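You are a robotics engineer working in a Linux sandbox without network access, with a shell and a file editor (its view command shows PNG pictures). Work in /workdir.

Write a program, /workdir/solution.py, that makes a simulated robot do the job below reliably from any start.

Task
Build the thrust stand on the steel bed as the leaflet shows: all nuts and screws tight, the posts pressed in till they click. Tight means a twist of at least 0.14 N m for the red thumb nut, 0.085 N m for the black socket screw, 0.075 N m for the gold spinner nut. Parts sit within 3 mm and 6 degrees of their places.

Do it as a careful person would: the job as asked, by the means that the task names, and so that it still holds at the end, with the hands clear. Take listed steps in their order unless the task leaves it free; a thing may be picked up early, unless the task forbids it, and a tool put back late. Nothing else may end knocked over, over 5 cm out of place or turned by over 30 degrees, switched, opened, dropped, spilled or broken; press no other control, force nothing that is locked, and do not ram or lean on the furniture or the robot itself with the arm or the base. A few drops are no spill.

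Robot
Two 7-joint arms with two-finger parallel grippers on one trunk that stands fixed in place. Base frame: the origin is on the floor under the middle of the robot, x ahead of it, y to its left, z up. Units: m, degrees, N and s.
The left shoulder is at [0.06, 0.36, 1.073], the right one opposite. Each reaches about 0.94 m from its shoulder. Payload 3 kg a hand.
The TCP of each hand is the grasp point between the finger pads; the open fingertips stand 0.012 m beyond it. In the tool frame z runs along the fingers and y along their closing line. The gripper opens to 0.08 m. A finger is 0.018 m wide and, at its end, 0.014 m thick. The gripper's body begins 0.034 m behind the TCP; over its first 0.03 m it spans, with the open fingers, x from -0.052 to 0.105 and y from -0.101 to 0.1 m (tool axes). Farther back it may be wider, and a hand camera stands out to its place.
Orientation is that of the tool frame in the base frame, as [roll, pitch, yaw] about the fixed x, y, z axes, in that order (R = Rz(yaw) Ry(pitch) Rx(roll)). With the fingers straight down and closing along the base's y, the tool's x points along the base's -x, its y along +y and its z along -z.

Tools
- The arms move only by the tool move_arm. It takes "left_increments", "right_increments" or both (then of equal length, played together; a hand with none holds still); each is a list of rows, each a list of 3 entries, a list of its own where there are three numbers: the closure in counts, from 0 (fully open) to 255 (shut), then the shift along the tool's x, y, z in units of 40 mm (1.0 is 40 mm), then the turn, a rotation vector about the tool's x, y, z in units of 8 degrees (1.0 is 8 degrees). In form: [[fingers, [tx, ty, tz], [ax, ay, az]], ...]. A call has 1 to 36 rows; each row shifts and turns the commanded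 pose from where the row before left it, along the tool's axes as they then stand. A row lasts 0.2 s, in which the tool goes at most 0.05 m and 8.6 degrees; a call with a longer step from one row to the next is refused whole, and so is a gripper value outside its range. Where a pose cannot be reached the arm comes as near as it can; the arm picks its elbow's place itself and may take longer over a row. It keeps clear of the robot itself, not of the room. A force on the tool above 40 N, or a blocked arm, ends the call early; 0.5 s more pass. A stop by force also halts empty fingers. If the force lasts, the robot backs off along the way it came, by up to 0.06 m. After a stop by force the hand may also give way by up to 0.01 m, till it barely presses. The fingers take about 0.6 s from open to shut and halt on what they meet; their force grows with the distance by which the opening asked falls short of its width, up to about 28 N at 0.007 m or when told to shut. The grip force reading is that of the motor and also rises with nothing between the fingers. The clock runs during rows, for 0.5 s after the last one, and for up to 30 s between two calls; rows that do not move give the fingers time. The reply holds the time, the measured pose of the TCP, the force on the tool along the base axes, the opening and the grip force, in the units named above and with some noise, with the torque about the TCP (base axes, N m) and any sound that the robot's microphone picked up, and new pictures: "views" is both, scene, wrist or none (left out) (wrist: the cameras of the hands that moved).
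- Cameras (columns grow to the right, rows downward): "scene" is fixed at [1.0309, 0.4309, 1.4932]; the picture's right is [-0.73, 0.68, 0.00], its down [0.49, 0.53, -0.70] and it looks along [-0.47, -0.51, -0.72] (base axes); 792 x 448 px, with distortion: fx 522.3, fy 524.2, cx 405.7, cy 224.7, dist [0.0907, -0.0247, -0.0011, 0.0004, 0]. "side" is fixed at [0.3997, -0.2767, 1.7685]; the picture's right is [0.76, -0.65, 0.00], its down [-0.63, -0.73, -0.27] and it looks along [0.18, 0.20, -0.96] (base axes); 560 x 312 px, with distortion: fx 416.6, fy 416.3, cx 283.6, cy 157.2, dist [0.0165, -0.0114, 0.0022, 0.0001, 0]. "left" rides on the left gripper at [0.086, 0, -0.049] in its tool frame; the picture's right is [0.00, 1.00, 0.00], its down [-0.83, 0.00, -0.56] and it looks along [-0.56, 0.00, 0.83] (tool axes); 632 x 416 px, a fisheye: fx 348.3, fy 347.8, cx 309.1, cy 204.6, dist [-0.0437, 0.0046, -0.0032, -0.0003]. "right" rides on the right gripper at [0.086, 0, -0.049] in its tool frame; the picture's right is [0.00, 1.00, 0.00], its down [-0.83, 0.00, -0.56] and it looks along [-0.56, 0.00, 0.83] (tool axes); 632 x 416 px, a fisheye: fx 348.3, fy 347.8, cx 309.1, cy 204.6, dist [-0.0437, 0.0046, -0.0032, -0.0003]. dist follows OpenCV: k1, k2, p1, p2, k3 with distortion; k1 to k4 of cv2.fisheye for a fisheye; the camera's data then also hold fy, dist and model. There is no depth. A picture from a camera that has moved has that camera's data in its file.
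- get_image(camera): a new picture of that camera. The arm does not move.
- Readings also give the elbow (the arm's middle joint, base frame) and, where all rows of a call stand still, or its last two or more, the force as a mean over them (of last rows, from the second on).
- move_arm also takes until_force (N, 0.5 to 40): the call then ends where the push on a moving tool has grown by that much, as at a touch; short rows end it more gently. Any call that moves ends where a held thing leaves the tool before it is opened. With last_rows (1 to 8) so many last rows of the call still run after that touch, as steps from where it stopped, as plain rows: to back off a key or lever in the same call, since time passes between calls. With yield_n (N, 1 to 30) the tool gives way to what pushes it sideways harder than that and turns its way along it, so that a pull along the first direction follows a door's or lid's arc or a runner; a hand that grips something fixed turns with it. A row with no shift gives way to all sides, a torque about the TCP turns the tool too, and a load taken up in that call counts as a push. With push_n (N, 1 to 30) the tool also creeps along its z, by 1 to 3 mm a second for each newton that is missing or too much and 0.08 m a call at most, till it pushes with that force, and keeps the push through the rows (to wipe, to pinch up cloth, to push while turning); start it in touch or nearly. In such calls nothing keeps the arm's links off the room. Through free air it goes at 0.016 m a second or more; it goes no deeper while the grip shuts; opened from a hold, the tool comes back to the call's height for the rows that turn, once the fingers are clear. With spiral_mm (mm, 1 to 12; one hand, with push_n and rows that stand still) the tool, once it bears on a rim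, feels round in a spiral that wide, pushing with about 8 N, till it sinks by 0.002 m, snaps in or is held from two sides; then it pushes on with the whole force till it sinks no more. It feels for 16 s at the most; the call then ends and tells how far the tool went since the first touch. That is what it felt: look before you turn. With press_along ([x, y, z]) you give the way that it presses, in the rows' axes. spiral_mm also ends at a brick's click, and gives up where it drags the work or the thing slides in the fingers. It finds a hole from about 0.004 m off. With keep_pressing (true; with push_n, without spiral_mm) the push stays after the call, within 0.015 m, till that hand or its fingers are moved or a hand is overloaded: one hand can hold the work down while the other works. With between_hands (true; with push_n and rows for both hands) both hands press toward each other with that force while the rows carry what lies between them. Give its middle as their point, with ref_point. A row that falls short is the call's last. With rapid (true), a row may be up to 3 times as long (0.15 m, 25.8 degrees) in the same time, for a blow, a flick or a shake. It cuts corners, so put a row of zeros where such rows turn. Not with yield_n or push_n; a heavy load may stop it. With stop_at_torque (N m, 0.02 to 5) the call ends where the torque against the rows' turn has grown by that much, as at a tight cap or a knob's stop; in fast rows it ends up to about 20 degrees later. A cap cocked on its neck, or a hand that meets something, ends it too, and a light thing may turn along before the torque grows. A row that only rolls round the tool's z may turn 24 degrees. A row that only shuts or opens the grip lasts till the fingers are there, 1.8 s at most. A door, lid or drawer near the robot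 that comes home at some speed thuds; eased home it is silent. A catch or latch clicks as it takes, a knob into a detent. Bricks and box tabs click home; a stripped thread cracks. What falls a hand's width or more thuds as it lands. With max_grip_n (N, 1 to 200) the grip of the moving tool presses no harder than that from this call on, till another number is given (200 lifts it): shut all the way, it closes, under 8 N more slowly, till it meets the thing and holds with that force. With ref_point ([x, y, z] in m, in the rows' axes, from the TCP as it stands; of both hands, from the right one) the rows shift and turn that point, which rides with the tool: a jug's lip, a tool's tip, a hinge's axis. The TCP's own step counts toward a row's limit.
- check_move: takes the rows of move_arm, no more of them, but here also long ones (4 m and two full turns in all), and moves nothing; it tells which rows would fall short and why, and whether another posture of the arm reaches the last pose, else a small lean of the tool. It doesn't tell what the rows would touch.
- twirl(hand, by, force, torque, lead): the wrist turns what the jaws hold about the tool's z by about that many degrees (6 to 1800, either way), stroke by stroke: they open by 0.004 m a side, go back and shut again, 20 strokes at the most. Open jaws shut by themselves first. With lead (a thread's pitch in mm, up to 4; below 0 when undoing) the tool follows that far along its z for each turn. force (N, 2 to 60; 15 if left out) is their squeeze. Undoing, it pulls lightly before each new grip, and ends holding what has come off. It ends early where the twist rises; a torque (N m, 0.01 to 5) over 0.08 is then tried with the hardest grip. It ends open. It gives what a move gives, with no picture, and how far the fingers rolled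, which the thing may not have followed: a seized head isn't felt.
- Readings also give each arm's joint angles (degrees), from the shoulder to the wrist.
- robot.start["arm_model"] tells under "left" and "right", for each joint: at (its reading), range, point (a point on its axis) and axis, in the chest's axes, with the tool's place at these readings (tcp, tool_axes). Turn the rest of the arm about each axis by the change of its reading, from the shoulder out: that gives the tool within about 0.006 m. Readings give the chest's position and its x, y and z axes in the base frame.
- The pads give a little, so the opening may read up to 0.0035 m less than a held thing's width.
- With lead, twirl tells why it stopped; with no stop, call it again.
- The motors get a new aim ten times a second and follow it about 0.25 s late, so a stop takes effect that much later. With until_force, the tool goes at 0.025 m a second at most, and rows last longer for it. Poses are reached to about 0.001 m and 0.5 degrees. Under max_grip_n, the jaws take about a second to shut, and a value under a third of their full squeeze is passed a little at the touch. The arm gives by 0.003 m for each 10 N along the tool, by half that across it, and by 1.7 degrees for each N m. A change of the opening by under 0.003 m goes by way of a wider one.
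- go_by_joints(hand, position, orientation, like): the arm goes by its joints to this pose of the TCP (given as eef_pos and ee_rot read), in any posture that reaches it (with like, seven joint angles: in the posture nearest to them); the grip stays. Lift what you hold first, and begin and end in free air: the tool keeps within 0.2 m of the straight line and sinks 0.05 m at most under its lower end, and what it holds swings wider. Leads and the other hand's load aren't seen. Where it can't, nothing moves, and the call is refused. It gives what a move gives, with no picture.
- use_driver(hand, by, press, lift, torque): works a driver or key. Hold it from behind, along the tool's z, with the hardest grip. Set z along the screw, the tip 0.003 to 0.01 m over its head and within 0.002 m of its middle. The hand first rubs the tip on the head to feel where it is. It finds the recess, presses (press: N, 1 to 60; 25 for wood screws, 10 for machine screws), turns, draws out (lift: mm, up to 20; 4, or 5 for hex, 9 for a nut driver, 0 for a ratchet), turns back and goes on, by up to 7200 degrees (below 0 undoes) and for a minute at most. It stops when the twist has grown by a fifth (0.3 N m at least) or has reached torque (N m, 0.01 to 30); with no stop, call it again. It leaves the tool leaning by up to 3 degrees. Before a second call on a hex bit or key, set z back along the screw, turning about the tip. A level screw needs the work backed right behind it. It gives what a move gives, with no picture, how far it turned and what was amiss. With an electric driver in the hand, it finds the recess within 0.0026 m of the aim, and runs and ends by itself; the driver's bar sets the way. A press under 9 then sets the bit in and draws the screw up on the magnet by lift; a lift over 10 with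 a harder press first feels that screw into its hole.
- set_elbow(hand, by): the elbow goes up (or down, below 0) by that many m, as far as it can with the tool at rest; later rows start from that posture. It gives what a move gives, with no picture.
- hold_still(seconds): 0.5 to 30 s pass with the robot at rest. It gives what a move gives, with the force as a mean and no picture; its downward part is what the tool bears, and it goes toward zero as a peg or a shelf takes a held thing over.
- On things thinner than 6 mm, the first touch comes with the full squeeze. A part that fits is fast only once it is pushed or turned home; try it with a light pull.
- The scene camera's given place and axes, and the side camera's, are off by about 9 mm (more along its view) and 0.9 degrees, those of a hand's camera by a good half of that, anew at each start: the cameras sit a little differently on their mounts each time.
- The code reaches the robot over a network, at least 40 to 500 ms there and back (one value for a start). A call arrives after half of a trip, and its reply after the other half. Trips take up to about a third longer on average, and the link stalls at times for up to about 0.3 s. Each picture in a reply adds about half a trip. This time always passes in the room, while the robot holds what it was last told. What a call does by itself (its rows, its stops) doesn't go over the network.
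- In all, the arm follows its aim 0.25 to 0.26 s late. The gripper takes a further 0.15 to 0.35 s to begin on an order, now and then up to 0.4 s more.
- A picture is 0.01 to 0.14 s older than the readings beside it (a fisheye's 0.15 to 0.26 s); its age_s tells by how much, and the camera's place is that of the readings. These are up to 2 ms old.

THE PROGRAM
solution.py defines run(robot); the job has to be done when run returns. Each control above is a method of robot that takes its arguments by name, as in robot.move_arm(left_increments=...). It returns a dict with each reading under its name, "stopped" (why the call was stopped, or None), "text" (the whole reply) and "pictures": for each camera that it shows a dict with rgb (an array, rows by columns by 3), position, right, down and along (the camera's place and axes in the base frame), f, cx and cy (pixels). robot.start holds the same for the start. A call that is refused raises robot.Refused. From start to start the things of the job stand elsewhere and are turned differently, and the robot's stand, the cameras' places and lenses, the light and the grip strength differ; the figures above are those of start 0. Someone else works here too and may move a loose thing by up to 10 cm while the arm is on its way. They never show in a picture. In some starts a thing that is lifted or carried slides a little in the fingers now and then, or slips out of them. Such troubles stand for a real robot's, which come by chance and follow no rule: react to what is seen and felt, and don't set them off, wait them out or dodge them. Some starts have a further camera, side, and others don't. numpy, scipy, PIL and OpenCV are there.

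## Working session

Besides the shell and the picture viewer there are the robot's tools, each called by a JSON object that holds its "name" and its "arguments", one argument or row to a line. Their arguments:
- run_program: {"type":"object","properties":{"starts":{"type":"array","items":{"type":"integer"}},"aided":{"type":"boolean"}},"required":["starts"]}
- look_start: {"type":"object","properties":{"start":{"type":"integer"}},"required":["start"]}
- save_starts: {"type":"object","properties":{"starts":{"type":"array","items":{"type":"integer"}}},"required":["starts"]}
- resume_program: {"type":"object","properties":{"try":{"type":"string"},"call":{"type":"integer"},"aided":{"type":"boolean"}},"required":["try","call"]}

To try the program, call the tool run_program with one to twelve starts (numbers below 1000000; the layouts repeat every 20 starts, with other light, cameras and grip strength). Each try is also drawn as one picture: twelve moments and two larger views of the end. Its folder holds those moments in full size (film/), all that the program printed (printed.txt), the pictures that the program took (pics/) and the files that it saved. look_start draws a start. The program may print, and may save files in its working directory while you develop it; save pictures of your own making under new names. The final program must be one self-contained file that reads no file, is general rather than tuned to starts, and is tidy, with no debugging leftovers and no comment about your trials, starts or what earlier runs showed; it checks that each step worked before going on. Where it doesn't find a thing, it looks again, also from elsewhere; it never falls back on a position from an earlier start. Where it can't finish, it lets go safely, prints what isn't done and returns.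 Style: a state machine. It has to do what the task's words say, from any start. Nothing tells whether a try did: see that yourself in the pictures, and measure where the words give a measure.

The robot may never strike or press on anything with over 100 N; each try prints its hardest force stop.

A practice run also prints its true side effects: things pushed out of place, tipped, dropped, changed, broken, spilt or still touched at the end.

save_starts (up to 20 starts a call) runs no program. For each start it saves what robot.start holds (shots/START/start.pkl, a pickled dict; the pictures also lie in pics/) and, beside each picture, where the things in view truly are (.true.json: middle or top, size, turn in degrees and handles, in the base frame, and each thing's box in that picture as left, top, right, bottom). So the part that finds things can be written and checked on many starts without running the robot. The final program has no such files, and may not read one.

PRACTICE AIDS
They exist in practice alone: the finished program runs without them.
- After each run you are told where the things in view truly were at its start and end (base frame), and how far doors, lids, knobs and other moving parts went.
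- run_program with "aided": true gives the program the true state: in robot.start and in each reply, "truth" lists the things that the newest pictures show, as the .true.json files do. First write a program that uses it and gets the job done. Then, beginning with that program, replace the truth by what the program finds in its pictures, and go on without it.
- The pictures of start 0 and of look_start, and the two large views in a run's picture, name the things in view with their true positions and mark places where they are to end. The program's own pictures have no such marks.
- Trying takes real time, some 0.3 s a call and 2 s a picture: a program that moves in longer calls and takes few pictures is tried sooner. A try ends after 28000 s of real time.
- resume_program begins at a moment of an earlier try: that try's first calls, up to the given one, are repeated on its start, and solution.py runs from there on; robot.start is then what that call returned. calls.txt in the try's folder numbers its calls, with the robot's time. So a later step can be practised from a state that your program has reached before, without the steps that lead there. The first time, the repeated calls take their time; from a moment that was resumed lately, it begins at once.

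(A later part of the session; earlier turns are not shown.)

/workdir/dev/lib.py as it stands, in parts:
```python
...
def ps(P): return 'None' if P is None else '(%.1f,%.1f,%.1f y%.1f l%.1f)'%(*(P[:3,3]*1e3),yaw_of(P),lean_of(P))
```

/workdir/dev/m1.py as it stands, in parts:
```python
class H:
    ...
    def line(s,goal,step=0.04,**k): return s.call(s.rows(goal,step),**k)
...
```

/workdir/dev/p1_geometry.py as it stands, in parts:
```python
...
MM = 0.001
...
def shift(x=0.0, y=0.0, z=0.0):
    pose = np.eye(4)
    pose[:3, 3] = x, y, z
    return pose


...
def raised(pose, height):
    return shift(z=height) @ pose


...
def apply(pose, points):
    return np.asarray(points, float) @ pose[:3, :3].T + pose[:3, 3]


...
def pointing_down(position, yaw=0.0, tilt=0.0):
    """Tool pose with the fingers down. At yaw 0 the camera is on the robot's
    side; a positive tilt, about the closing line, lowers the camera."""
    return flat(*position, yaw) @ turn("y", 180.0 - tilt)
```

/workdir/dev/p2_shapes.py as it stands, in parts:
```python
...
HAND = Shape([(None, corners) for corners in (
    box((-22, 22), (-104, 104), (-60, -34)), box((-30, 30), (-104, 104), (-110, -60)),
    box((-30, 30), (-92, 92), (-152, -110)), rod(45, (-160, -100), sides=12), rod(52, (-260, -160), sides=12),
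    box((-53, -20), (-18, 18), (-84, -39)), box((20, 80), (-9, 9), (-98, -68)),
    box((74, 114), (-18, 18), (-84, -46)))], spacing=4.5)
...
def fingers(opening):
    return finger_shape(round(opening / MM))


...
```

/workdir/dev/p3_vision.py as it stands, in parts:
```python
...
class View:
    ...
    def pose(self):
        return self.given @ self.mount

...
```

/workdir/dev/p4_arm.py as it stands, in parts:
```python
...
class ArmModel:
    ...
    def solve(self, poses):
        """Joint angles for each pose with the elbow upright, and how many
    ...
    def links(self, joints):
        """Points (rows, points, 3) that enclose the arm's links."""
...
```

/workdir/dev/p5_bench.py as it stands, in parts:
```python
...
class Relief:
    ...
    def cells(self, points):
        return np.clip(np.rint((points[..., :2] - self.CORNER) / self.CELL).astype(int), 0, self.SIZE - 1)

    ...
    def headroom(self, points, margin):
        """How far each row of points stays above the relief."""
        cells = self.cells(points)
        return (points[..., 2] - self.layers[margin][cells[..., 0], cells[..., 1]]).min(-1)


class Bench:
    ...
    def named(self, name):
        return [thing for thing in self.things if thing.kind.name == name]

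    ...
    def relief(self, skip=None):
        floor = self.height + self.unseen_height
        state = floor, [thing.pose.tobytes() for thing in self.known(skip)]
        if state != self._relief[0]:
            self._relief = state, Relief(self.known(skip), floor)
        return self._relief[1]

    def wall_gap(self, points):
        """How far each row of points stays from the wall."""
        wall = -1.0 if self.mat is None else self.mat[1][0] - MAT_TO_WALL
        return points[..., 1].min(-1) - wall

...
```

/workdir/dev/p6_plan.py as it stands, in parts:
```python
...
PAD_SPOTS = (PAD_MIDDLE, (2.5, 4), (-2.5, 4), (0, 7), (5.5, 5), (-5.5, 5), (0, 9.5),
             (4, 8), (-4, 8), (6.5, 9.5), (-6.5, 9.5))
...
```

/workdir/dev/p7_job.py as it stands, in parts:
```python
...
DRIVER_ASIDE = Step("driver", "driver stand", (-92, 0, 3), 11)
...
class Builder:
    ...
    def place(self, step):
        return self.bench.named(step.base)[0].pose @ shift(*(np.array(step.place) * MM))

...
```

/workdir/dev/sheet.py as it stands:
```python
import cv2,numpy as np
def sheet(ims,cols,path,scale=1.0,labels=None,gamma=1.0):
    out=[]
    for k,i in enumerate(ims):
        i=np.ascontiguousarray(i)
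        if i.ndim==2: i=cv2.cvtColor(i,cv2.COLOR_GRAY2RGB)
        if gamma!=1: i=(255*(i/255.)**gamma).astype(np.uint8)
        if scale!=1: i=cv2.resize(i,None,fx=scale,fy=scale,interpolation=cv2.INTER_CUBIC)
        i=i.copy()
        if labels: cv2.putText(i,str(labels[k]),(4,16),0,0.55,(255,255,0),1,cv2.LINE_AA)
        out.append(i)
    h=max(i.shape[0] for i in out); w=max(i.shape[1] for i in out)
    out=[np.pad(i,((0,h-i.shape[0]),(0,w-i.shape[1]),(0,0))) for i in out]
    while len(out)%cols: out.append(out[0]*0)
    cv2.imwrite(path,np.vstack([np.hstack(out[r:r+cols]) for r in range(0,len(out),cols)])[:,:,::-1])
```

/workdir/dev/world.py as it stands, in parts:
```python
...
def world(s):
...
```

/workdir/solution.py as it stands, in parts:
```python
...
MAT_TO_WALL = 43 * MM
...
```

```bash
cd /workdir/dev; cat p6_plan.py p1_geometry.py; cat t9.py world.py
```

```text
# --------------------------------------------------------------------------
# Planning: poses that are in reach and clear of everything, and ways to them
# --------------------------------------------------------------------------

PAD_MIDDLE = (0, 4)
PAD_SPOTS = (PAD_MIDDLE, (2.5, 4), (-2.5, 4), (0, 7), (5.5, 5), (-5.5, 5), (0, 9.5),
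             (4, 8), (-4, 8), (6.5, 9.5), (-6.5, 9.5))
TILTS = range(-45, 46, 5)
ROLLS = (0, 5, -5, 10, -10)
LIFT_TO_SPARE = 0.09


@dataclass
class Grasp:
    approach: np.ndarray  # pose of the thing in the tool frame before the fingers shut
    hold: np.ndarray      # the same once the pads have lined it up
    contact: np.ndarray   # where the pads touch it, in the tool frame
    width: float
    opening: float        # of the fingers before and after


def strains(bench, hand, tools, opening, skip=None):
    """A cost for each tool pose: small with room to spare, infinite if it can't be taken."""
    _, firsts, copies = np.unique(tools.reshape(-1, 16).round(4) + 0.0, axis=0,
                                  return_index=True, return_inverse=True)
    tools, relief = tools[firsts], bench.relief(skip)
    costs = np.zeros(len(tools))

    def charge(chosen, room, least, ample):
        costs[chosen] += np.where(room < least, np.inf, ramp(room, ample, least))
        return np.flatnonzero(np.isfinite(costs))

    alive = np.arange(len(tools))
    for shape, margin, least in ((fingers(opening), Relief.TIGHT, 0.9 * MM), (HAND, Relief.FAIR, 4 * MM)):
        alive = charge(alive, bench.wall_gap(apply_each(tools[alive], shape.corners)), 4 * MM, 20 * MM)
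        points = apply_each(tools[alive], shape.cloud)
        costs[alive] += 1.5 * (relief.headroom(points, margin + 1) < least)
        alive = charge(alive, relief.headroom(points, margin), least, 2 * least)
    for lift in (0, LIFT_TO_SPARE):
        if len(alive):
            joints, room = hand.arm.solve(raised(tools[alive], lift))
            links = hand.arm.links(joints)
            costs[alive] += 0.05 * np.abs(joints[:, 6] - hand.joints[6])
            charge(alive, np.minimum(bench.wall_gap(links), relief.headroom(links, Relief.WIDE)), 4 * MM, 30 * MM)
            alive = charge(alive, room, 3, 18)
    return costs[copies.ravel()]


def easiest(bench, hand, tools, opening, extra=0.0, skip=None):
    """The index of the best of some tool poses, or None."""
    tools = np.asarray(tools)
    costs = strains(bench, hand, tools, opening, skip) + extra
    return int(costs.argmin()) if np.isfinite(costs.min()) else None


def grip_frames(thing):
    """For each grip width, the tool frames that close on the thing with a level closing line."""
    down = -thing.pose[:3, 2] if lean_of(thing.pose) < 20 else -UP
    lines = [thing.pose[:3, :3] @ turn("z", yaw)[:3, 0] for _, yaw, _ in thing.kind.grips]
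    most_slope = min(0.35, min(abs(line @ down) for line in lines) + 0.05)
    frames = {}
    for (point, _, width), line in zip(thing.kind.grips, lines):
        for side in (line, -line) if abs(line @ down) < most_slope else ():
            frame = shift(*apply(thing.pose, np.array(point) * MM))
            across = unit(np.cross(side, down))
            frame[:3, :3] = np.stack([across, side, np.cross(across, side)], 1)
            frames.setdefault(width * MM, []).append(frame)
    return frames


def plan_grasp(bench, hand, thing, goals, goal_costs, end_on=False):
    """The best grasp that can be had both where the thing is and at one of the goals;
    with end_on, only one that has the thing's axis along the tool's."""
    groups = []
    for rank, (width, frames) in enumerate(grip_frames(thing).items()):
        for roll, tilt, (x, z), spare in itertools.product(ROLLS, TILTS, PAD_SPOTS, (16, 8)):
            if end_on and (roll or tilt or x or lean_of(thing.pose) > 20):
                continue
            if not roll or (thing.kind.shape.radius < 20 * MM and tilt <= 30 and spare == 8):
                cost = 3 * rank + abs(roll) + abs(tilt) / 8 + math.dist((x, z), PAD_MIDDLE) / 4 + 2 * (spare < 16)
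                groups.append((cost, width, np.array(frames), roll, tilt, np.array([x, 0, z]) * MM, spare * MM))
    best_cost, best = np.inf, None
    for cost, width, frames, roll, tilt, contact, spare in sorted(groups, key=lambda group: group[0]):
        if cost > best_cost - 0.5:
            break
        opening = min(FULL_OPENING, width + spare)
        stance = turn("y", -tilt) @ shift(*-contact)
        tools, holds = frames @ turn("x", roll) @ stance, inverse(frames @ stance) @ thing.pose
        costs = cost + strains(bench, hand, tools, opening, thing)
        alive = [index for index in np.flatnonzero(costs < best_cost)
                 if HAND.depth(apply(holds[index], thing.kind.shape.probes)).min() > 1.5 * MM]
        if alive:
            placing = (goals[None] @ inverse(holds[alive])[:, None]).reshape(-1, 4, 4)
            placing = strains(bench, hand, placing, opening, thing).reshape(len(alive), -1)
            costs = costs[alive] + (placing + goal_costs).min(1)
            if costs.min() < best_cost:
                best_cost, index = costs.min(), alive[costs.argmin()]
                best = Grasp(inverse(tools[index]) @ thing.pose, holds[index], contact, width, opening)
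    return best


def plan_view(bench, hand, target, reach, yaw, tilt):
    """A tool pose from which the camera looks at a point, about as asked, or None."""
    options = list(itertools.product((1, 1.25, 1.6), range(-180, 180, 15), range(-30, 31, 10)))
    costs = np.array([8 * (farther - 1) + abs(aside) / 25 + abs(more) / 12 for farther, aside, more in options])
    tools = np.array([pointing_down(target, yaw + aside, tilt + more)
                      @ shift(*(-farther * reach * CAMERA_SIGHT - CAMERA_ON_TOOL))
                      for farther, aside, more in options])
    for chosen in (costs < 2, costs < 5, costs < np.inf):
        index = easiest(bench, hand, tools[chosen], FULL_OPENING, costs[chosen])
        if index is not None:
            return tools[chosen][index]
    return None


def plan_way(bench, hand, goal):
    """Poses that lead up and across, over everything in the way, to above a goal."""
    ends, _ = hand.arm.solve([hand.aim, goal])
    ends[0] = hand.joints + wrap(ends[0] - hand.joints, 2 * math.pi)
    count = math.ceil(max(np.degrees(np.abs(ends[1] - ends[0]).max()) / 7, distance(hand.aim, goal) / 0.03))
    tools, _, _ = hand.arm.forward(np.linspace(*ends, max(count, 1) + 1))
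    tools[0], tools[-1] = hand.aim, goal
    asked = FULL_OPENING * (1 - hand.closure / SHUT)
    cloud = [HAND.cloud[::3], fingers(hand.opening).probes]
    cloud.append(apply(hand.hold, hand.load.kind.shape.probes) if hand.load else fingers(asked).probes)
    cloud = np.vstack(cloud)
    tools[:, 1, 3] += np.maximum(0, 15 * MM - bench.wall_gap(apply_each(tools, cloud)))
    points = apply_each(tools, cloud)
    room = np.minimum(bench.relief().headroom(points, Relief.WIDE) - (0.03 if hand.load else 0.02),
                      points[..., 2].min(1) - bench.height - 0.06)
    heights = np.pad(tools[:, 2, 3] - room, 1, "edge")
    heights = np.max([heights[:-2], heights[1:-1], heights[2:], np.linspace(*tools[[0, -1], 2, 3], len(tools))], 0)
    tools[:, 2, 3] = np.minimum(np.maximum.accumulate(heights), np.maximum.accumulate(heights[::-1])[::-1])
    return [raised(hand.aim, tools[0, 2, 3] - hand.aim[2, 3]), *tools, raised(goal, tools[-1, 2, 3] - goal[2, 3])]


def travel(bench, hand, goal):
    if distance(hand.aim, goal) < 8 * MM and angle_between(hand.aim, goal) < 4:
        hand.follow([goal])
        return
    hand.raise_elbow()
    way, stride = plan_way(bench, hand, goal), 0.035 if hand.load else 0.045
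    hand.follow(way, stride)
    hand.raise_elbow()
    if distance(hand.pose, way[-1]) > 6 * MM or angle_between(hand.pose, way[-1]) > 4:
        clear = bench.height + 0.26 + (hand.load.kind.shape.radius if hand.load else 0)
        hand.aim = hand.pose
        hand.rise(max(0, clear - hand.pose[2, 3]))
        hand.take_posture(raised(way[-1], max(0, clear - way[-1][2, 3])))
    if distance(hand.aim, goal) > 0.1 * MM:
        hand.follow([goal], stride)
"""Builds the thrust stand of the leaflet with a two-armed robot.

A state machine walks through the leaflet's steps. Every part is found with a
hand camera by fitting its shape to the pictures, is looked at again just
before it is gripped and once more in the fingers, is set in by feel, and is
checked in its place before the next step begins.
"""
import enum
import functools
import itertools
import math
from dataclasses import dataclass, replace

import cv2
import numpy as np
from scipy.spatial import ConvexHull
from scipy.spatial.transform import Rotation

MM = 0.001
UP = np.array([0.0, 0.0, 1.0])


# --------------------------------------------------------------------------
# Poses (4 x 4 matrices)
# --------------------------------------------------------------------------

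def shift(x=0.0, y=0.0, z=0.0):
    pose = np.eye(4)
    pose[:3, 3] = x, y, z
    return pose


def turn(axis, degrees):
    pose = np.eye(4)
    pose[:3, :3] = Rotation.from_euler(axis, degrees, degrees=True).as_matrix()
    return pose


def flat(x, y, z, yaw=0.0):
    return shift(x, y, z) @ turn("z", yaw)


def raised(pose, height):
    return shift(z=height) @ pose


def inverse(pose):
    return np.linalg.inv(pose)


def apply(pose, points):
    return np.asarray(points, float) @ pose[:3, :3].T + pose[:3, 3]


def apply_each(poses, points):
    return points @ poses[:, :3, :3].transpose(0, 2, 1) + poses[:, None, :3, 3]


def yaw_of(pose):
    return math.degrees(math.atan2(pose[1, 0], pose[0, 0]))


def lean_of(pose):
    """Angle between the pose's z axis and straight up."""
    return math.degrees(math.acos(np.clip(pose[2, 2], -1, 1)))


def wrap(angle, period=360.0):
    return (angle + period / 2) % period - period / 2


def angle_between(a, b):
    return math.degrees(Rotation.from_matrix(a[:3, :3].T @ b[:3, :3]).magnitude())


def distance(a, b):
    return float(np.linalg.norm(a[:3, 3] - b[:3, 3]))


def unit(vectors):
    vectors = np.asarray(vectors, float)
    return vectors / (np.linalg.norm(vectors, axis=-1, keepdims=True) + 1e-12)


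def pointing_down(position, yaw=0.0, tilt=0.0):
    """Tool pose with the fingers down. At yaw 0 the camera is on the robot's
    side; a positive tilt, about the closing line, lowers the camera."""
    return flat(*position, yaw) @ turn("y", 180.0 - tilt)
from world import *
import sys
for s in map(int,sys.argv[1:]) if len(sys.argv)>1 else range(20):
    b=world(s); out=[]; t0=time.time()
    while True:
        w=[st for st in b.agenda if st not in b.done]
        if not w: break
        b.step=st=w[0]
        spare=[t for t in b.bench.named(st.part) if t not in b.seated.values()]
        if not spare: b.done.add(st); continue
        b.thing=th=spare[0]
        G=plan_grasp(b.bench,b.right,th,*b.goals())
        o=gs(G,th)
        if G is None:
            if b.driver_is_in_the_way(): b.plan_driver_detour(); out.append('DETOUR'); continue
            for h in (b.right,b.left):
                G2=plan_grasp(b.bench,h,th,*b.staging_goals(h)); o+=' stage-%s:%s'%(h.side,gs(G2,th))
                if G2: break
        out.append('%s %s'%(st.part[:5],o))
        th.pose=b.place(st); b.done.add(st)
        if st.part!='driver': b.seated[st]=th
    print(s,' | '.join(out),'%.0fs'%(time.time()-t0),flush=True)
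from lib import *
import json
NM={'guard ring':'guard ring','load cell':'cell','motor':'motor','spacer':'block','propeller':'propeller','thumb nut':'thumb','spinner nut':'spinner','screw':'screw'}
def truth_of(s):
    T=[]
    for f in glob.glob('/workdir/shots/%d/pics/*.true.json'%s):
        for t in json.load(open(f))['things']:
            if not any(t['name']==u['name'] and np.allclose(t['centre'],u['centre'],atol=2e-3) for u in T): T.append(t)
    return T
class FakeRobot:
    class Refused(Exception): pass
    def __init__(s,n): s.start=pickle.load(open('/workdir/shots/%d/start.pkl'%n,'rb'))
def world(s):
    T=truth_of(s); b=Builder(FakeRobot(s)); W=b.bench; W.unseen_height=0
    d=[t for t in T if 'driver' in t['name']]; pr=[t for t in T if 'propeller' in t['name']]
    bed=(true_poses(T,'bed') or [flat(d[0]['centre'][0]+.08,d[0]['centre'][1]+.252,.75,-90) if d else flat(pr[0]['centre'][0]-.04,pr[0]['centre'][1]+.202,.75,-90)])[0]; bed[2,3]=0.75; W.add('bed',bed); c=apply(bed,(-0.03,0,0)); W.height=0.74
    W.mat=((c[0]-.236,c[0]+.316),(c[1]-.360,c[1]+.357))
    L=[t for t in T if t['name']=='leaflet']
    if L: W.add('leaflet',flat(*L[0]['centre'][:2],0.74,L[0]['yaw']+90)@shift(-0.097))
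    else: W.add('leaflet',flat(c[0]+0.157,c[1]-0.04,0.74,0))
    W.add('driver stand',flat(c[0]-.080,c[1]-.282,.74,-90)); W.add('rack',flat(c[0]-.098,c[1]+.235,.74,90))
    W.add('driver',W.named('driver stand')[0].pose@shift(z=4*MM))
    for p in b.holders(KINDS['post']): W.add('post',p)
    W.add('propeller stand',flat(c[0]+.04,c[1]-.232,.74,90))
    for n in LOOSE_PARTS:
        P=true_poses(T,NM[n]); k=sum(st.part==n for st in LEAFLET_STEPS)
        for p in P:
            p[2,3]=0.753 if n=='propeller' else 0.74
            W.add(n,p)
        if len(P)!=k: print('   (start %d: %d of %d %s in the truth)'%(s,len(P),k,n))
    b.right.aim=PARKING['right']; b.surveyed=True
    return b
def gs(G,thing):
    if G is None: return 'NONE'
    t=thing.pose@inverse(G.hold)
    return 'r%d '%round(angle_between(G.hold,G.approach))*(angle_between(G.hold,G.approach)>1)+'t%d w%d+%d c(%g,%g)'%(round(lean_of(t@turn('y',180))),G.width*1e3,round((G.opening-G.width)*1e3),G.contact[0]*1e3,G.contact[2]*1e3)
```

```bash
cd /workdir/dev; cat p2_shapes.py
```

```text
# --------------------------------------------------------------------------
# Shapes: unions of convex solids, drawn in millimetres
# --------------------------------------------------------------------------

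def box(x, y, z):
    return np.array([[a, b, c] for a in x for b in y for c in z], float)


def circle(radius, x=0.0, y=0.0, z=0.0, sides=24):
    angles = np.linspace(0, 2 * math.pi, sides, endpoint=False)
    return np.stack([x + radius * np.cos(angles), y + radius * np.sin(angles), z + 0 * angles], 1)


def lathe(*profile, x=0.0, y=0.0, sides=24):
    """Solid of revolution through the given (radius, height) pairs."""
    return np.vstack([circle(radius, x, y, z, sides) for radius, z in profile])


def rod(radius, z, x=0.0, y=0.0, sides=24):
    return lathe((radius, z[0]), (radius, z[1]), x=x, y=y, sides=sides)


def slab(x, y, z, corner):
    """Box with rounded upright edges."""
    return np.vstack([rod(corner, z, a, b, 20) for a in (x[0] + corner, x[1] - corner)
                      for b in (y[0] + corner, y[1] - corner)])


def panel(x, y, z):
    return box(x, y, [z])[[0, 1, 3, 2]]


def cut_up(start, end, spacing):
    count = max(1, round(np.linalg.norm(end - start) / spacing))
    return start + (np.arange(count)[:, None] + 0.5) / count * (end - start)


class Shape:
    """Convex solids, each with its paint, and marks (holes, labels) on top faces.

    It holds points along all edges, each with its direction and the normals of
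    the two faces that meet there, and points spread over the painted faces."""

    def __init__(self, solids, marks=(), spacing=2.0):
        hulls = [ConvexHull(corners * MM) for _, corners in solids]
        self.corners = np.vstack([hull.points[hull.vertices] for hull in hulls])
        planes = [np.unique(hull.equations.round(6), axis=0) for hull in hulls]
        self.solids = [(hull.points, faces) for hull, faces in zip(hulls, planes)]
        self.planes = np.vstack(planes)
        self.first_planes = np.cumsum([0] + [len(p) for p in planes[:-1]])
        self.centre = (self.corners.min(0) + self.corners.max(0)) / 2
        self.radius = np.linalg.norm(self.corners - self.centre, axis=1).max()
        self.height = self.corners[:, 2].max()
        self._trace_edges(hulls, marks, spacing * MM)
        self._spread_skin(hulls, [paint for paint, _ in solids], marks, 1.5 * spacing * MM)
        outermost = np.vstack([self.corners, self.points])
        self.probes = outermost[np.unique(np.round(outermost / (4 * MM)), axis=0, return_index=True)[1]]
        self.cloud = np.vstack([self.corners, self.points[self.sharp], self.skin])

    def depth(self, points):
        """How far each point lies outside the shape (below 0: inside)."""
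        beyond = points @ self.planes[:, :3].T + self.planes[:, 3]
        return np.maximum.reduceat(beyond, self.first_planes, axis=1).min(1)

    def shades(self, points, eye):
        """Which of the points the shape hides from an eye."""
        beyond = points @ self.planes[:, :3].T + self.planes[:, 3] + 0.1 * MM
        rate = (eye - points) @ self.planes[:, :3].T + 1e-12
        crossing = -beyond / rate
        enter = np.maximum.reduceat(np.where(rate < 0, crossing, 0), self.first_planes, axis=1)
        leave = np.minimum.reduceat(np.where(rate > 0, crossing, 1), self.first_planes, axis=1)
        return (np.maximum(enter, 0) < np.minimum(leave, 1)).any(1)

    def _trace_edges(self, hulls, marks, spacing):
        rows = []
        for hull in hulls:
            for face, (corners, others) in enumerate(zip(hull.simplices, hull.neighbors)):
                for skipped, other in enumerate(others):
                    normals = hull.equations[[face, other], :3]
                    if other > face and normals[0] @ normals[1] < 0.9999:
                        start, end = hull.points[np.delete(corners, skipped)]
                        rows += [(point, unit(end - start), *normals)
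                                 for point in cut_up(start, end, spacing)]
        rows = np.array(rows)
        points, first, second = rows[:, 0], rows[:, 2], rows[:, 3]
        cosine = (first * second).sum(1, keepdims=True)
        free = np.ones(len(rows), bool)
        for face, other in ((first, second), (second, first)):
            onward = unit(other - cosine * face)
            free &= (cosine[:, 0] > 0.7) | (self.depth(points + 0.5 * MM * (onward - face)) > 0)
        rows = list(rows[free & (self.depth(points) > -0.05 * MM)])
        solid_count = len(rows)
        for _, line in marks:
            for start, end in zip(line * MM, np.roll(line, -1, 0) * MM):
                rows += [(point, unit(end - start), UP, UP) for point in cut_up(start, end, spacing)]
        rows = np.array(rows)
        self.points, self.along, self.faces = rows[:, 0], rows[:, 1], rows[:, 2:]
        self.marked = np.arange(len(rows)) >= solid_count
        self.sharp = self.marked | ((rows[:, 2] * rows[:, 3]).sum(1) < 0.7)

    def _spread_skin(self, hulls, paints, marks, spacing):
        dice = np.random.default_rng(0)
        points, normals, names = [], [], []
        for hull, paint in zip(hulls, paints):
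            corners = hull.points[hull.simplices]
            areas = np.linalg.norm(np.cross(*(corners[:, 1:] - corners[:, :1]).swapaxes(0, 1)), axis=1)
            picks = dice.choice(len(areas), int(hull.area / spacing ** 2) + 1, p=areas / areas.sum())
            points.append((dice.dirichlet([1, 1, 1], len(picks))[..., None] * corners[picks]).sum(1))
            normals.append(hull.equations[picks, :3])
            names += [paint or ""] * len(picks)
        points, normals, names = np.vstack(points), np.vstack(normals), np.array(names, "U8")
        for paint, line in marks:
            inside = (np.abs(points / MM - line.mean(0)) < np.ptp(line, axis=0) / 2 + 0.01).all(1)
            names[inside] = paint or ""
        bare = self.depth(points + 0.2 * MM * normals) > 0
        self.skin, self.skin_normals, self.paints = points[bare], normals[bare], names[bare]


STUDS = (-82.0, -129.0)
SCREW_HOLES = (24.0, -24.0)
GUARD_RADIUS = 79.0
GUARD_SPOTS = circle(GUARD_RADIUS, sides=3)[:, :2]
RACK_HOLES = (-45.0, 0.0, 45.0)


def blade(side):
    stations = ((6, -3.5, 4), (16, -5.7, 5.5), (28, -7.8, 6.8), (35, -8.3, 6.3), (42, -8.6, 4.8),
                (50, -8.9, 2.8), (56, -8.6, 0.4), (61, -7.6, -2.8), (63.3, -6.5, -4.8))
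    return np.array([[side * x, side * y, z] for x, *edges in stations for y in edges for z in (4, 5)])


def ring_wall(index, pieces=36):
    ends = [index, (index + 1) % pieces]
    return np.vstack([circle(r, z=z, sides=pieces)[ends] for r in (69.2, 73.6) for z in (0, 16)])


BED = Shape([("steel", slab((-151.5, 91.5), (-80, 80), (-10, 0), 8))]
            + [(None, rod(3, (0, 46), x, sides=12)) for x in STUDS] + [(None, rod(4.5, (0, 9), sides=12))],
            [("black", circle(4.1, x, y)) for x, y in GUARD_SPOTS], spacing=6)
SPACER = Shape([("brass", box((-35.5, 35.5), (-12, 12), (0, 12)))],
               [(None, circle(3.3, x, z=12, sides=16)) for x in (-23.5, 23.5)])
CELL = Shape([("silver", box((-141, 34), (-12, 12), (0, 22))), (None, rod(2.5, (22, 26.5), sides=12))],
             [("rose", panel((-119, -92), (-8, 8), 22))]
             + [(None, circle(3.3, x, z=22, sides=16)) for x in STUDS]
             + [(None, circle(3.0, x, z=22, sides=16)) for x in SCREW_HOLES], spacing=3)
THUMB_NUT = Shape([("red", lathe((8.3, 0), (9.8, 3.5), (9.8, 14)))], [(None, circle(3.2, z=14, sides=16))])
MOTOR = Shape([("black", box((-33, 33), (-16, 16), (8, 14))),
               ("black", box((-33, 33), (-16, -12.7), (0, 8))), ("black", box((-33, 33), (12.7, 16), (0, 8))),
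               ("black", rod(14, (14, 30))), (None, rod(14, (30, 32))), (None, rod(2.5, (32, 48), sides=12))],
              [(None, circle(14, z=32))])
SCREW = Shape([("black", lathe((2, 0), (3, 1.3), (3, 12), sides=16)),
               ("black", lathe((5, 12), (5, 17.4), (4.3, 18), sides=16))], spacing=1.5)
DRIVER = Shape([(None, rod(2.85, (0, 62), sides=12)),
                ("blue", lathe((8, 61.4), (12.85, 67), (12.85, 134.2), (12.4, 138.4), sides=6)),
                (None, lathe((10.8, 138.4), (10.8, 142), (9.8, 143)))], spacing=3)
PROPELLER = Shape([("pink", rod(6.75, (0, 9))), ("pink", blade(1)), ("pink", blade(-1))],
                  [(None, circle(2.6, z=9, sides=12))])
SPINNER = Shape([("brass", lathe((7.95, 0), (7.9, 8), (7.2, 13), (4.5, 18), (0.8, 22)))])
POST = Shape([(None, lathe((2.5, 0), (4, 2), (4, 8), sides=16)), (None, rod(8, (8, 10))),
              (None, lathe((6.45, 10), (6.45, 63), (6, 63.5))),
              (None, lathe((3, 63.5), (3, 73.5), (1.2, 75.5), sides=16))])
RING = Shape([("orange", ring_wall(index)) for index in range(36)]
             + [("orange", rod(8, (0, 16), x, y)) for x, y in GUARD_SPOTS],
             [(None, circle(3.4, x, y, 16, 16)) for x, y in GUARD_SPOTS], spacing=5)
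RACK = Shape([("wood", box((-62.5, 62.5), (-15, 15), (0, 14)))], spacing=3)
DRIVER_STAND = Shape([("wood", box((-19.4, 19.4), (-17, 17), (0, 44))),
                      ("wood", box((-112, -19.4), (-17, 17), (0, 14)))],
                     [(None, circle(3, x, z=14, sides=12)) for x in (-92, -50)], spacing=3)
PROPELLER_STAND = Shape([("wood", box((-22, 22), (-16, 16), (0, 5))), (None, rod(4, (5, 13), sides=12))],
                        spacing=3)
LEAFLET = Shape([("white", np.vstack([box((0, 4), (-210, 210), [5]), box((152, 156), (-210, 210), [265])])),
                 (None, np.vstack([box((10, 190), (-205, 205), [0]), box([154], (-205, 205), [255])]))],
                spacing=12)


HAND = Shape([(None, corners) for corners in (
    box((-22, 22), (-104, 104), (-60, -34)), box((-30, 30), (-104, 104), (-110, -60)),
    box((-30, 30), (-92, 92), (-152, -110)), rod(45, (-160, -100), sides=12), rod(52, (-260, -160), sides=12),
    box((-53, -20), (-18, 18), (-84, -39)), box((20, 80), (-9, 9), (-98, -68)),
    box((74, 114), (-18, 18), (-84, -46)))], spacing=4.5)
CAMERA_ON_TOOL = np.array([0.086, 0.0, -0.049])
CAMERA_SIGHT = unit([-0.56, 0.0, 0.83])
FULL_OPENING = 80 * MM


@functools.lru_cache(maxsize=None)
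def finger_shape(opening_mm):
    inner = opening_mm / 2
    sections = ((9, 14, (-6, 12)), (10.5, 21, (-18, -6)), (10.5, 27, (-34, -18)))
    return Shape([(None, box((-half, half), (side * inner, side * (inner + thick)), z))
                  for half, thick, z in sections for side in (1, -1)], spacing=2.5)


def fingers(opening):
    return finger_shape(round(opening / MM))


@dataclass(eq=False)
class Kind:
    """A sort of thing. Lengths are in millimetres, in the shape's own frame."""
    name: str
    shape: Shape
    level: float                 # height of the outline that shows from above
    period: float = 0.0          # it looks the same after such a turn; 0: round
    grips: tuple = ()            # (point between the pads, yaw of the closing line, width)
    falls: tuple = ()            # (roll, pitch) of the other ways it can lie
    rights_itself: float = 0.0   # lean from which it settles upright when let go


def round_grips(width, *heights):
    return tuple(((0, 0, height), yaw, width) for height in heights for yaw in np.arange(0, 180, 7.5))


WALL_GRIPS = tuple((tuple(apply(turn("z", yaw), (71.4, 0, 11))), yaw, 4.5)
                   for yaw in range(0, 360, 15) if yaw % 120 not in (0, 15, 105))
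KINDS = {kind.name: kind for kind in (
    Kind("bed", BED, 0, 360),
    Kind("leaflet", LEAFLET, 5, 360),
    Kind("rack", RACK, 14, 180),
    Kind("driver stand", DRIVER_STAND, 14, 360),
    Kind("propeller stand", PROPELLER_STAND, 5, 180),
    Kind("spacer", SPACER, 12, 180, (((0, 0, 10), 90, 24), ((0, 0, 10), 0, 71)), ((90, 0),), 30),
    Kind("load cell", CELL, 22, 360, (((-53.5, 0, 11), 90, 24),), ((90, 0), (-90, 0))),
    Kind("thumb nut", THUMB_NUT, 14, 0, round_grips(20, 10), ((0, 90), (0, 180)), 22),
    Kind("motor", MOTOR, 14, 180, (((0, 0, 12), 90, 32), ((0, 0, 12), 0, 66), *round_grips(28, 26)),
         ((96, 0),), 20),
    Kind("screw", SCREW, 17, 0, round_grips(10, 17), ((0, 81), (0, 180))),
    Kind("driver", DRIVER, 143, 60, tuple(((0, 0, 113), yaw, 23) for yaw in (30, 90, 150)), ((90, 0),)),
    Kind("propeller", PROPELLER, 5, 180, (((0, 0, 8.5), 90, 13.5),), ((180, 0),)),
    Kind("spinner nut", SPINNER, 12, 0, round_grips(16, 9.5), ((0, 92),), 22),
    Kind("post", POST, 63, 0, round_grips(13, 47), ((0, 92),)),
    Kind("guard ring", RING, 16, 120, WALL_GRIPS),
)}


@dataclass(eq=False)
class Thing:
    """A thing on the bench; its pose is None while it is in a hand or lost."""
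    kind: Kind
    pose: np.ndarray = None
    last_seen: np.ndarray = None

    @property
    def centre(self):
        return apply(self.pose, self.kind.shape.centre)
```

```bash
cd /workdir/dev; sed -i 's/G=plan_grasp(b.bench,b.right,th,\*b.goals())/G=plan_grasp(b.bench,b.right,th,*b.goals(),end_on=st.perches)/' t9.py; (python3 t9.py 0 1 2 3 4 5 6 7 8 9 > /tmp/a.txt 2>&1 &) ; python3 t9.py 10 11 12 13 14 15 16 17 18 19 > /tmp/b.txt 2>&1; sleep 20; cat /tmp/a.txt /tmp/b.txt | sed 's/ c(0,4)//g; s/t0 //g; s/+16//g' | cut -c1-330
```

```text
0 space w24 c(0,7) | load  w24 | thumb w20 | thumb w20 | motor w32 | screw w10 | screw w10 | drive w23 | prope t10 w13 | spinn w16 | post w13 | post w13 | post w13 | guard t35 w4 c(0,9.5) 6s
1 space w71+9 c(0,7) | load  t5 w24 | thumb w20 | thumb w20 | motor t5 w32 | screw t10 w10 c(-6.5,9.5) | screw t10 w10 c(0,7) | drive w23 | prope w13 | spinn NONE stage-right:t5 w16 c(0,7) | post w13 | post w13 | post w13 | guard w4 3s
2 space w71+9 c(-4,8) | load  t10 w24 | thumb w20 | thumb w20 | motor w32+8 | screw w10 | screw w10 | drive w23 | prope w13 | spinn w16 | post w13 | post w13 | post w13 | guard w4 1s
3 space w24 c(0,9.5) | load  w24 | thumb w20 | thumb w20 | motor t20 w32 | screw w10 | screw t5 w10 | drive w23 | prope t10 w13 | spinn w16 c(0,7) | post w13 | post w13 | post w13 | guard w4 2s
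4 space t5 w24 c(0,9.5) | load  w24 | thumb w20 | thumb w20 | motor w32 | screw w10 | screw w10 | drive w23 | prope w13 | spinn w16 | post w13 | post w13 | post w13 | guard w4 1s
5 space t10 w71+9 c(0,9.5) | load  t10 w24 | thumb t10 w20 c(0,7) | thumb w20 | motor w28 | screw t5 w10 | screw w10 | drive w23 | prope t10 w13 | spinn NONE stage-right:t10 w16 c(0,7) | post w13 | post w13 | post w13 | guard t10 w4 4s
6 space w24 c(0,7) | load  t5 w24 | thumb w20 | thumb w20 | motor w32 | screw t5 w10 | screw t15 w10 c(-6.5,9.5) | drive w23 | prope w13 | spinn NONE stage-right:NONE stage-left:NONE | post w13 | post w13 | post w13 | guard w4 8s
7 space t5 w24 c(0,9.5) | load  NONE stage-right:NONE stage-left:NONE | thumb w20 c(2.5,4) | thumb w20 | motor t5 w32 | screw t5 w10 | screw t10 w10 c(0,7) | drive w23 | prope w13 | spinn w16 | post w13 | post w13 | post w13 | guard w4 3s
8 space w24 c(6.5,9.5) | load  w24 | thumb w20 | thumb w20 | motor w32 c(-2.5,4) | screw t5 w10 | screw w10 c(-2.5,4) | drive w23 | prope w13 | spinn w16 | post w13 | post w13 | post w13 | guard w4 2s
9 space w24 c(0,9.5) | load  w24 | thumb w20 | thumb w20 | motor t10 w32 | screw NONE stage-right:NONE stage-left:NONE | screw t15 w10+8 c(4,8) | drive w23 | prope t10 w13 | spinn w16 | post w13 | post w13 | post w13 | guard w4 14s
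10 space w24 c(0,7) | load  t10 w24 | thumb w20 | thumb w20 | motor t5 w28 c(2.5,4) | screw t10 w10 c(0,7) | screw w10 | drive w23 | prope w13 | DETOUR | drive w23 | spinn NONE stage-right:t10 w16 c(-4,8) | drive w23 | post w13 | post w13 | post w13 | guard w4 5s
11 space w24 c(0,9.5) | load  t10 w24 | thumb t5 w20 | thumb w20 | motor t15 w32 c(0,7) | screw t5 w10 | screw t5 w10 | drive w23 | prope w13 | spinn w16 | post w13 | post w13 | post w13 | guard w4 5s
12 space w71+9 c(0,9.5) | load  w24 | thumb w20 | thumb t5 w20 | motor t5 w28 | screw t5 w10 | screw w10 c(-2.5,4) | drive w23 | prope w13 | spinn w16 | post w13 | post w13 | post w13 | guard w4 3s
13 space w71+9 c(0,9.5) | load  t5 w24 | thumb w20 | thumb w20 | motor t5 w32 | screw t5 w10 | DETOUR | drive w23 | screw NONE stage-right:NONE stage-left:NONE | drive w23 | prope t10 w13 | spinn w16 | post w13 | post w13 | post w13 | guard w4 10s
14 space t20 w71+9 c(0,9.5) | load  t5 w24 | thumb w20 | thumb w20 | motor t10 w32 | screw w10 | screw w10 | drive w23 | prope w13 | spinn w16 | post w13 | post w13 | post w13 | guard w4 1s
15 space w24 c(0,9.5) | load  w24 | thumb w20 | thumb w20 | motor w32 | screw t5 w10 | screw w10 c(2.5,4) | drive w23 | prope w13 | spinn NONE stage-right:t10 w16 c(0,7) | post w13 | post w13 | post w13 | guard w4 2s
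16 space w71+9 c(0,7) | load  w24 | thumb t5 w20 | thumb t5 w20 c(0,7) | motor t5 w32 | screw w10 | screw t45 w10 c(0,9.5) | drive w23 | prope w13 | DETOUR | drive w23 | spinn NONE stage-right:t10 w16 c(-4,8) | drive w23 | post w13 | post w13 | post w13 | guard w4 3s
17 space w71+9 c(0,9.5) | load  w24 | thumb w20 | thumb t5 w20 | motor t10 w32 | screw w10 | screw w10 | drive w23 | prope w13 | DETOUR | drive w23 | spinn NONE stage-right:t10 w16 c(-6.5,9.5) | drive w23 | post w13 | post w13 | post w13 | guard w4 2s
18 space t5 w24 c(0,9.5) | load  t10 w24 | thumb w20 | thumb t5 w20 | motor t25 w32 c(0,7) | screw t10 w10 c(0,7) | screw w10 | drive w23 | prope w13 | DETOUR | drive w23 | spinn NONE stage-right:t15 w16 c(-4,8) | drive w23 | post w13 | post w13 | post w13 | guard w4 3s
19 space w71+9 c(0,7) | load  t10 w24 | thumb w20 | thumb w20 | motor w32 c(0,7) | screw w10 | screw w10 | drive w23 | prope w13 | spinn NONE stage-right:t5 w16 c(0,7) | post w13 | post w13 | post w13 | guard w4 1s
```

```bash
cd /workdir/dev; cat lib.py; cat > t32.py <<'E'
from world import *
import sys
def draw(b,name):
    R=b.bench.relief(); c=b.bench.named('bed')[0].centre
    h=R.layers[0]; lo=R.cells(np.array([c[0]-.30,c[1]-.46])); hi=R.cells(np.array([c[0]+.3,c[1]+.4]))
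    im=np.clip((h[lo[0]:hi[0],lo[1]:hi[1]]-0.74)/0.06,0,1)**.5
    im=cv2.applyColorMap(np.uint8(im*255),cv2.COLORMAP_JET)[::-1,::-1].copy()
    w=b.bench.mat[1][0]-MAT_TO_WALL; j=im.shape[1]-1-(R.cells(np.array([0,w]))[1]-lo[1]); cv2.line(im,(int(j),0),(int(j),im.shape[0]),(255,255,255),1)
    cv2.putText(im,name,(5,20),0,.7,(255,255,255),2)
    return im
ims=[]
for s in map(int,sys.argv[1:]):
    b=world(s); ims.append(draw(b,str(s)))
    print(s,'wall',round(b.bench.mat[1][0]-MAT_TO_WALL,3),[(t.kind.name,ps(t.pose)) for t in b.bench.things if t.kind.name in('bed','spinner nut','screw','load cell')])
im=np.vstack([np.hstack(ims[i:i+2]) for i in range(0,len(ims),2)])
cv2.imwrite('/workdir/v/lay.png',im)
E
python3 t32.py 6 7 9 13
```

```text
# dev: loads the parts of the program into this namespace + helpers
import glob,os,pickle,time
_d=os.path.dirname(os.path.abspath(__file__))
for _f in sorted(glob.glob(_d+'/p[0-9]*.py')): exec(compile(open(_f).read(),_f,'exec'))
from sheet import sheet
np.set_printoptions(precision=2,suppress=True,linewidth=200)
def load(run,cam='right'):
    L=[l for l in pickle.load(open(glob.glob('/workdir/runs/%s/log.pkl'%run)[0],'rb')) if l['cam']==cam and l['tag']]
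    m=np.eye(4); V=[]
    for l in L:
        v=View(l['pic'],m,l['pose'],l['w']); v.tag=l['tag']; v.truth=l['truth'] or []; V.append(v)
    return V
def overlay(items,view,size=330,pad=14,gamma=0.75,blockers=(),dots=True):
    ls=[Outline(s,p,view,blockers) for s,p in items]
    px=np.vstack([l.pixels for l in ls])
    if not len(px): return np.zeros((size,size,3),np.uint8)
    c=(px.min(0)+px.max(0))/2; h=np.ptp(px,axis=0).max()/2+pad; k=size/2/h
    A=np.array([[k,0,size/2-k*c[0]],[0,k,size/2-k*c[1]]])
    im=cv2.warpAffine(view.rgb,A,(size,size),flags=cv2.INTER_CUBIC); im=(255*np.clip(im/255.,0,1)**gamma).astype(np.uint8)
    if dots:
      for p in px@A[:,:2].T+A[:,2]: cv2.circle(im,tuple(np.round(p*16).astype(int).tolist()),12,(255,255,0),-1,cv2.LINE_AA,4)
    return im
def show_twist(T): t=pose_twist(T); return np.append(t[:3]*1e3,np.degrees(t[3:]))
ORIGIN={'block':(0,0,6),'cell':(-53.5,0,13.25),'thumb':(0,0,7),'motor':(0,0,24),'screw':(0,0,9),'driver':(0,0,71.5),'propeller':(0,0,4.5),'spinner':(0,0,11),'post':(0,0,38),'guard ring':(6.75,0,8),'bed':(-30,0,18)}
def true_poses(truth,name):
    return [flat(*t['centre'],t['yaw'])@shift(*(-np.array(ORIGIN[name])*MM)) for t in truth if name in t['name']]
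def loadc(run,s):
    V=load('%s_start%d'%(run,s)); m,P=pickle.load(open(_d+'/cal%d.pk'%s,'rb')); V[0].mount[:]=m; return V,P
SH={'block':SPACER,'cell':CELL,'thumb':THUMB_NUT,'motor':MOTOR,'screw':SCREW,'driver':DRIVER,'propeller':PROPELLER,'spinner':SPINNER,'post':POST,'guard ring':RING}
def loadp(run):
    f=open('/workdir/runs/%s/pics.pk'%run,'rb'); V=[]
    while True:
        try: d=pickle.load(f)
        except Exception: break
        d['pic']['rgb']=cv2.imdecode(d['pic']['rgb'],1)
        v=View(d['pic'],d['mount'],d['pose'],d['w']); v.__dict__.update({k:d[k] for k in ('n','tag','truth','things','load','height')}); V.append(v)
    for v in V: v.mount=V[-1].mount
    return V
def bench_of(v,skip=()):
    W=Bench(); W.height=v.height; W.unseen_height=0
    for n,p in v.things:
        if n not in skip: W.add(n,p)
    return W
def mosaic(ims,cols,name):
    ims=list(ims); ims+=[np.zeros_like(ims[0])]*(-len(ims)%cols)
    cv2.imwrite('/workdir/v/'+name,np.vstack([np.hstack(ims[i:i+cols]) for i in range(0,len(ims),cols)])[...,::-1])
def crop(v,pt,half,size=400,gamma=.6):
    c=v.project(np.array(pt)); k=size/2/half; A=np.array([[k,0,size/2-k*c[0]],[0,k,size/2-k*c[1]]])
    return (255*np.clip(cv2.warpAffine(v.rgb,A,(size,size),flags=cv2.INTER_CUBIC)/255.,0,1)**gamma).astype(np.uint8)
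def byn(V,n): return [v for v in V if v.n==n][0]
def ps(P): return 'None' if P is None else '(%.1f,%.1f,%.1f y%.1f l%.1f)'%(*(P[:3,3]*1e3),yaw_of(P),lean_of(P))
6 wall -0.548 [('bed', '(638.0,-175.0,750.0 y-90.0 l0.0)'), ('load cell', '(422.1,-213.5,740.0 y-91.0 l0.0)'), ('spinner nut', '(831.0,-382.0,740.0 y167.0 l0.0)'), ('screw', '(426.0,-344.0,740.0 y62.0 l0.0)'), ('screw', '(792.0,-280.0,740.0 y-40.0 l0.0)')]
7 wall -0.547 [('bed', '(588.0,-174.0,750.0 y-90.0 l0.0)'), ('load cell', '(710.7,-107.4,740.0 y-86.0 l0.0)'), ('spinner nut', '(448.0,-81.0,740.0 y-83.0 l0.0)'), ('screw', '(444.0,-255.0,740.0 y91.0 l0.0)'), ('screw', '(399.0,-364.0,740.0 y112.0 l0.0)')]
9 wall -0.548 [('bed', '(588.0,-175.0,750.0 y-90.0 l0.0)'), ('load cell', '(457.1,-140.5,740.0 y92.0 l0.0)'), ('spinner nut', '(564.0,-387.0,740.0 y104.0 l0.0)'), ('screw', '(801.0,-410.0,740.0 y-171.0 l0.0)'), ('screw', '(463.0,-395.0,740.0 y-161.0 l0.0)')]
13 wall -0.548 [('bed', '(588.0,-175.0,750.0 y-90.0 l0.0)'), ('load cell', '(374.8,-215.4,740.0 y-87.0 l0.0)'), ('spinner nut', '(443.0,-142.0,740.0 y46.0 l0.0)'), ('screw', '(561.0,-420.0,740.0 y-63.0 l0.0)'), ('screw', '(497.0,-510.0,740.0 y-19.0 l0.0)')]
```

View /workdir/v/lay.png

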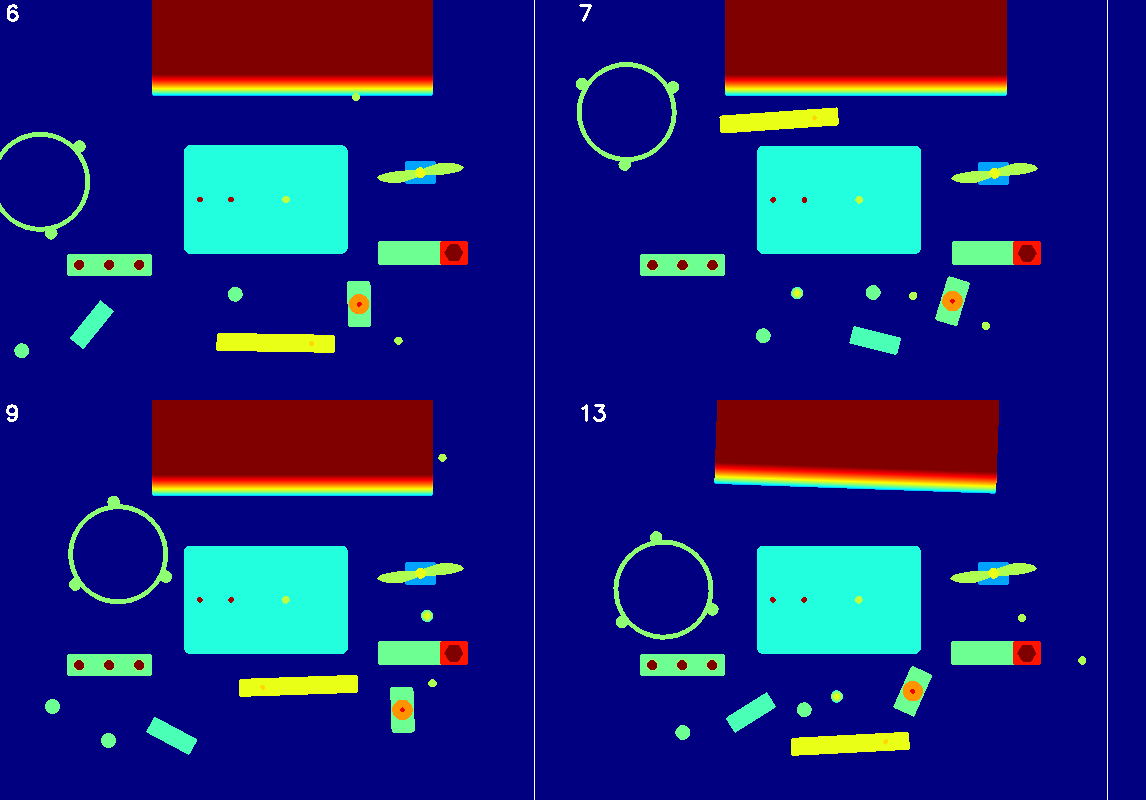

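```bash
cd /workdir/dev; cat > t33.py <<'E'
from world import *
b=world(13); W=b.bench
for t in W.things:
    if t.kind.name in('motor','load cell','spacer','thumb nut'): t.pose=None
th=[t for t in W.named('screw') if t.pose[1,3]<-.5][0]
dr=W.named('driver')[0]
def test(tag):
    print(tag)
    rel=W.relief(th)
    for tilt in range(-45,46,5):
      best=None
      for yaw in np.arange(-180,180,7.5):
        for (x,z) in PAD_SPOTS:
          tool=pointing_down(apply(th.pose,(0,0,.017)),yaw,tilt)@shift(-x*MM,0,-z*MM)
          op=18*MM
          j,room=b.right.arm.solve([tool,raised(tool,.09)]); L=b.right.arm.links(j)
          m=[W.wall_gap(apply(tool,fingers(op).corners))-4*MM,rel.headroom(apply(tool,fingers(op).cloud),0)-.9*MM,W.wall_gap(apply(tool,HAND.corners))-4*MM,rel.headroom(apply(tool,HAND.cloud),1)-4*MM,W.wall_gap(L).min()-4*MM,rel.headroom(L,2).min()-4*MM,(room.min()-3)*MM]
          m=np.array(m)*1e3
          if best is None or m.min()>best[0].min(): best=(m,yaw,x,z)
      if best[0].min()>-15: print(tilt,best[0].round(1),best[1:])
dr.pose=b.place(DRIVER_ASIDE); test('aside -92')
dr.pose=None; test('no driver')
E
python3 t33.py
```

```text
aside -92
0 [ 30.   13.6 -12.5  24.5   6.3 169.5   5.3] (np.float64(-90.0), -6.5, 9.5)
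5 [ 31.3  12.3  -8.1  15.4   0.2 162.3   4.3] (np.float64(-90.0), -6.5, 9.5)
10 [ 28.1  10.9  -5.4   6.9  -3.  160.5   1.1] (np.float64(-97.5), -6.5, 9.5)
15 [ 30.9   9.7   1.6  -1.5  -5.2 157.7  -7.2] (np.float64(-90.0), -6.5, 9.5)
20 [ 17.5  10.6  -5.5 -11.6 -12.9 157.1 -13.6] (np.float64(-82.5), 4, 8)
25 [ 19.5   3.6  -4.4   2.5 -11.5 151.9 -14.4] (np.float64(-67.5), -5.5, 5)
30 [ 16.8   9.4  -3.3   4.1   1.8 157.4  -8.3] (np.float64(-67.5), 0, 9.5)
40 [ 10.8  12.6 -12.7 -13.6   4.3 159.  -13.6] (np.float64(-60.0), 6.5, 9.5)
no driver
-45 [ 12.1   9.7 -14.2 -14.   17.8 153.   23.4] (np.float64(120.0), -4, 8)
0 [ 30.   13.6 -12.5  24.5   6.3 169.5   5.3] (np.float64(-90.0), -6.5, 9.5)
5 [ 31.3  12.3  -8.1  15.4   0.2 162.3   4.3] (np.float64(-90.0), -6.5, 9.5)
10 [ 28.1  10.9  -5.4   6.9  -3.  160.5   1.1] (np.float64(-97.5), -6.5, 9.5)
15 [ 30.9   9.7   1.6  -1.5  -5.2 157.7  -7.2] (np.float64(-90.0), -6.5, 9.5)
20 [ 17.5  10.6  -5.5 -11.6 -12.9 157.1 -13.6] (np.float64(-82.5), 4, 8)
25 [ 19.5   3.6  -4.4   2.5 -11.5 151.9 -14.4] (np.float64(-67.5), -5.5, 5)
30 [ 16.8   9.4  -3.3   4.1   1.8 157.4  -8.3] (np.float64(-67.5), 0, 9.5)
40 [ 10.8  12.6 -12.7 -13.6   4.3 159.  -13.6] (np.float64(-60.0), 6.5, 9.5)
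```

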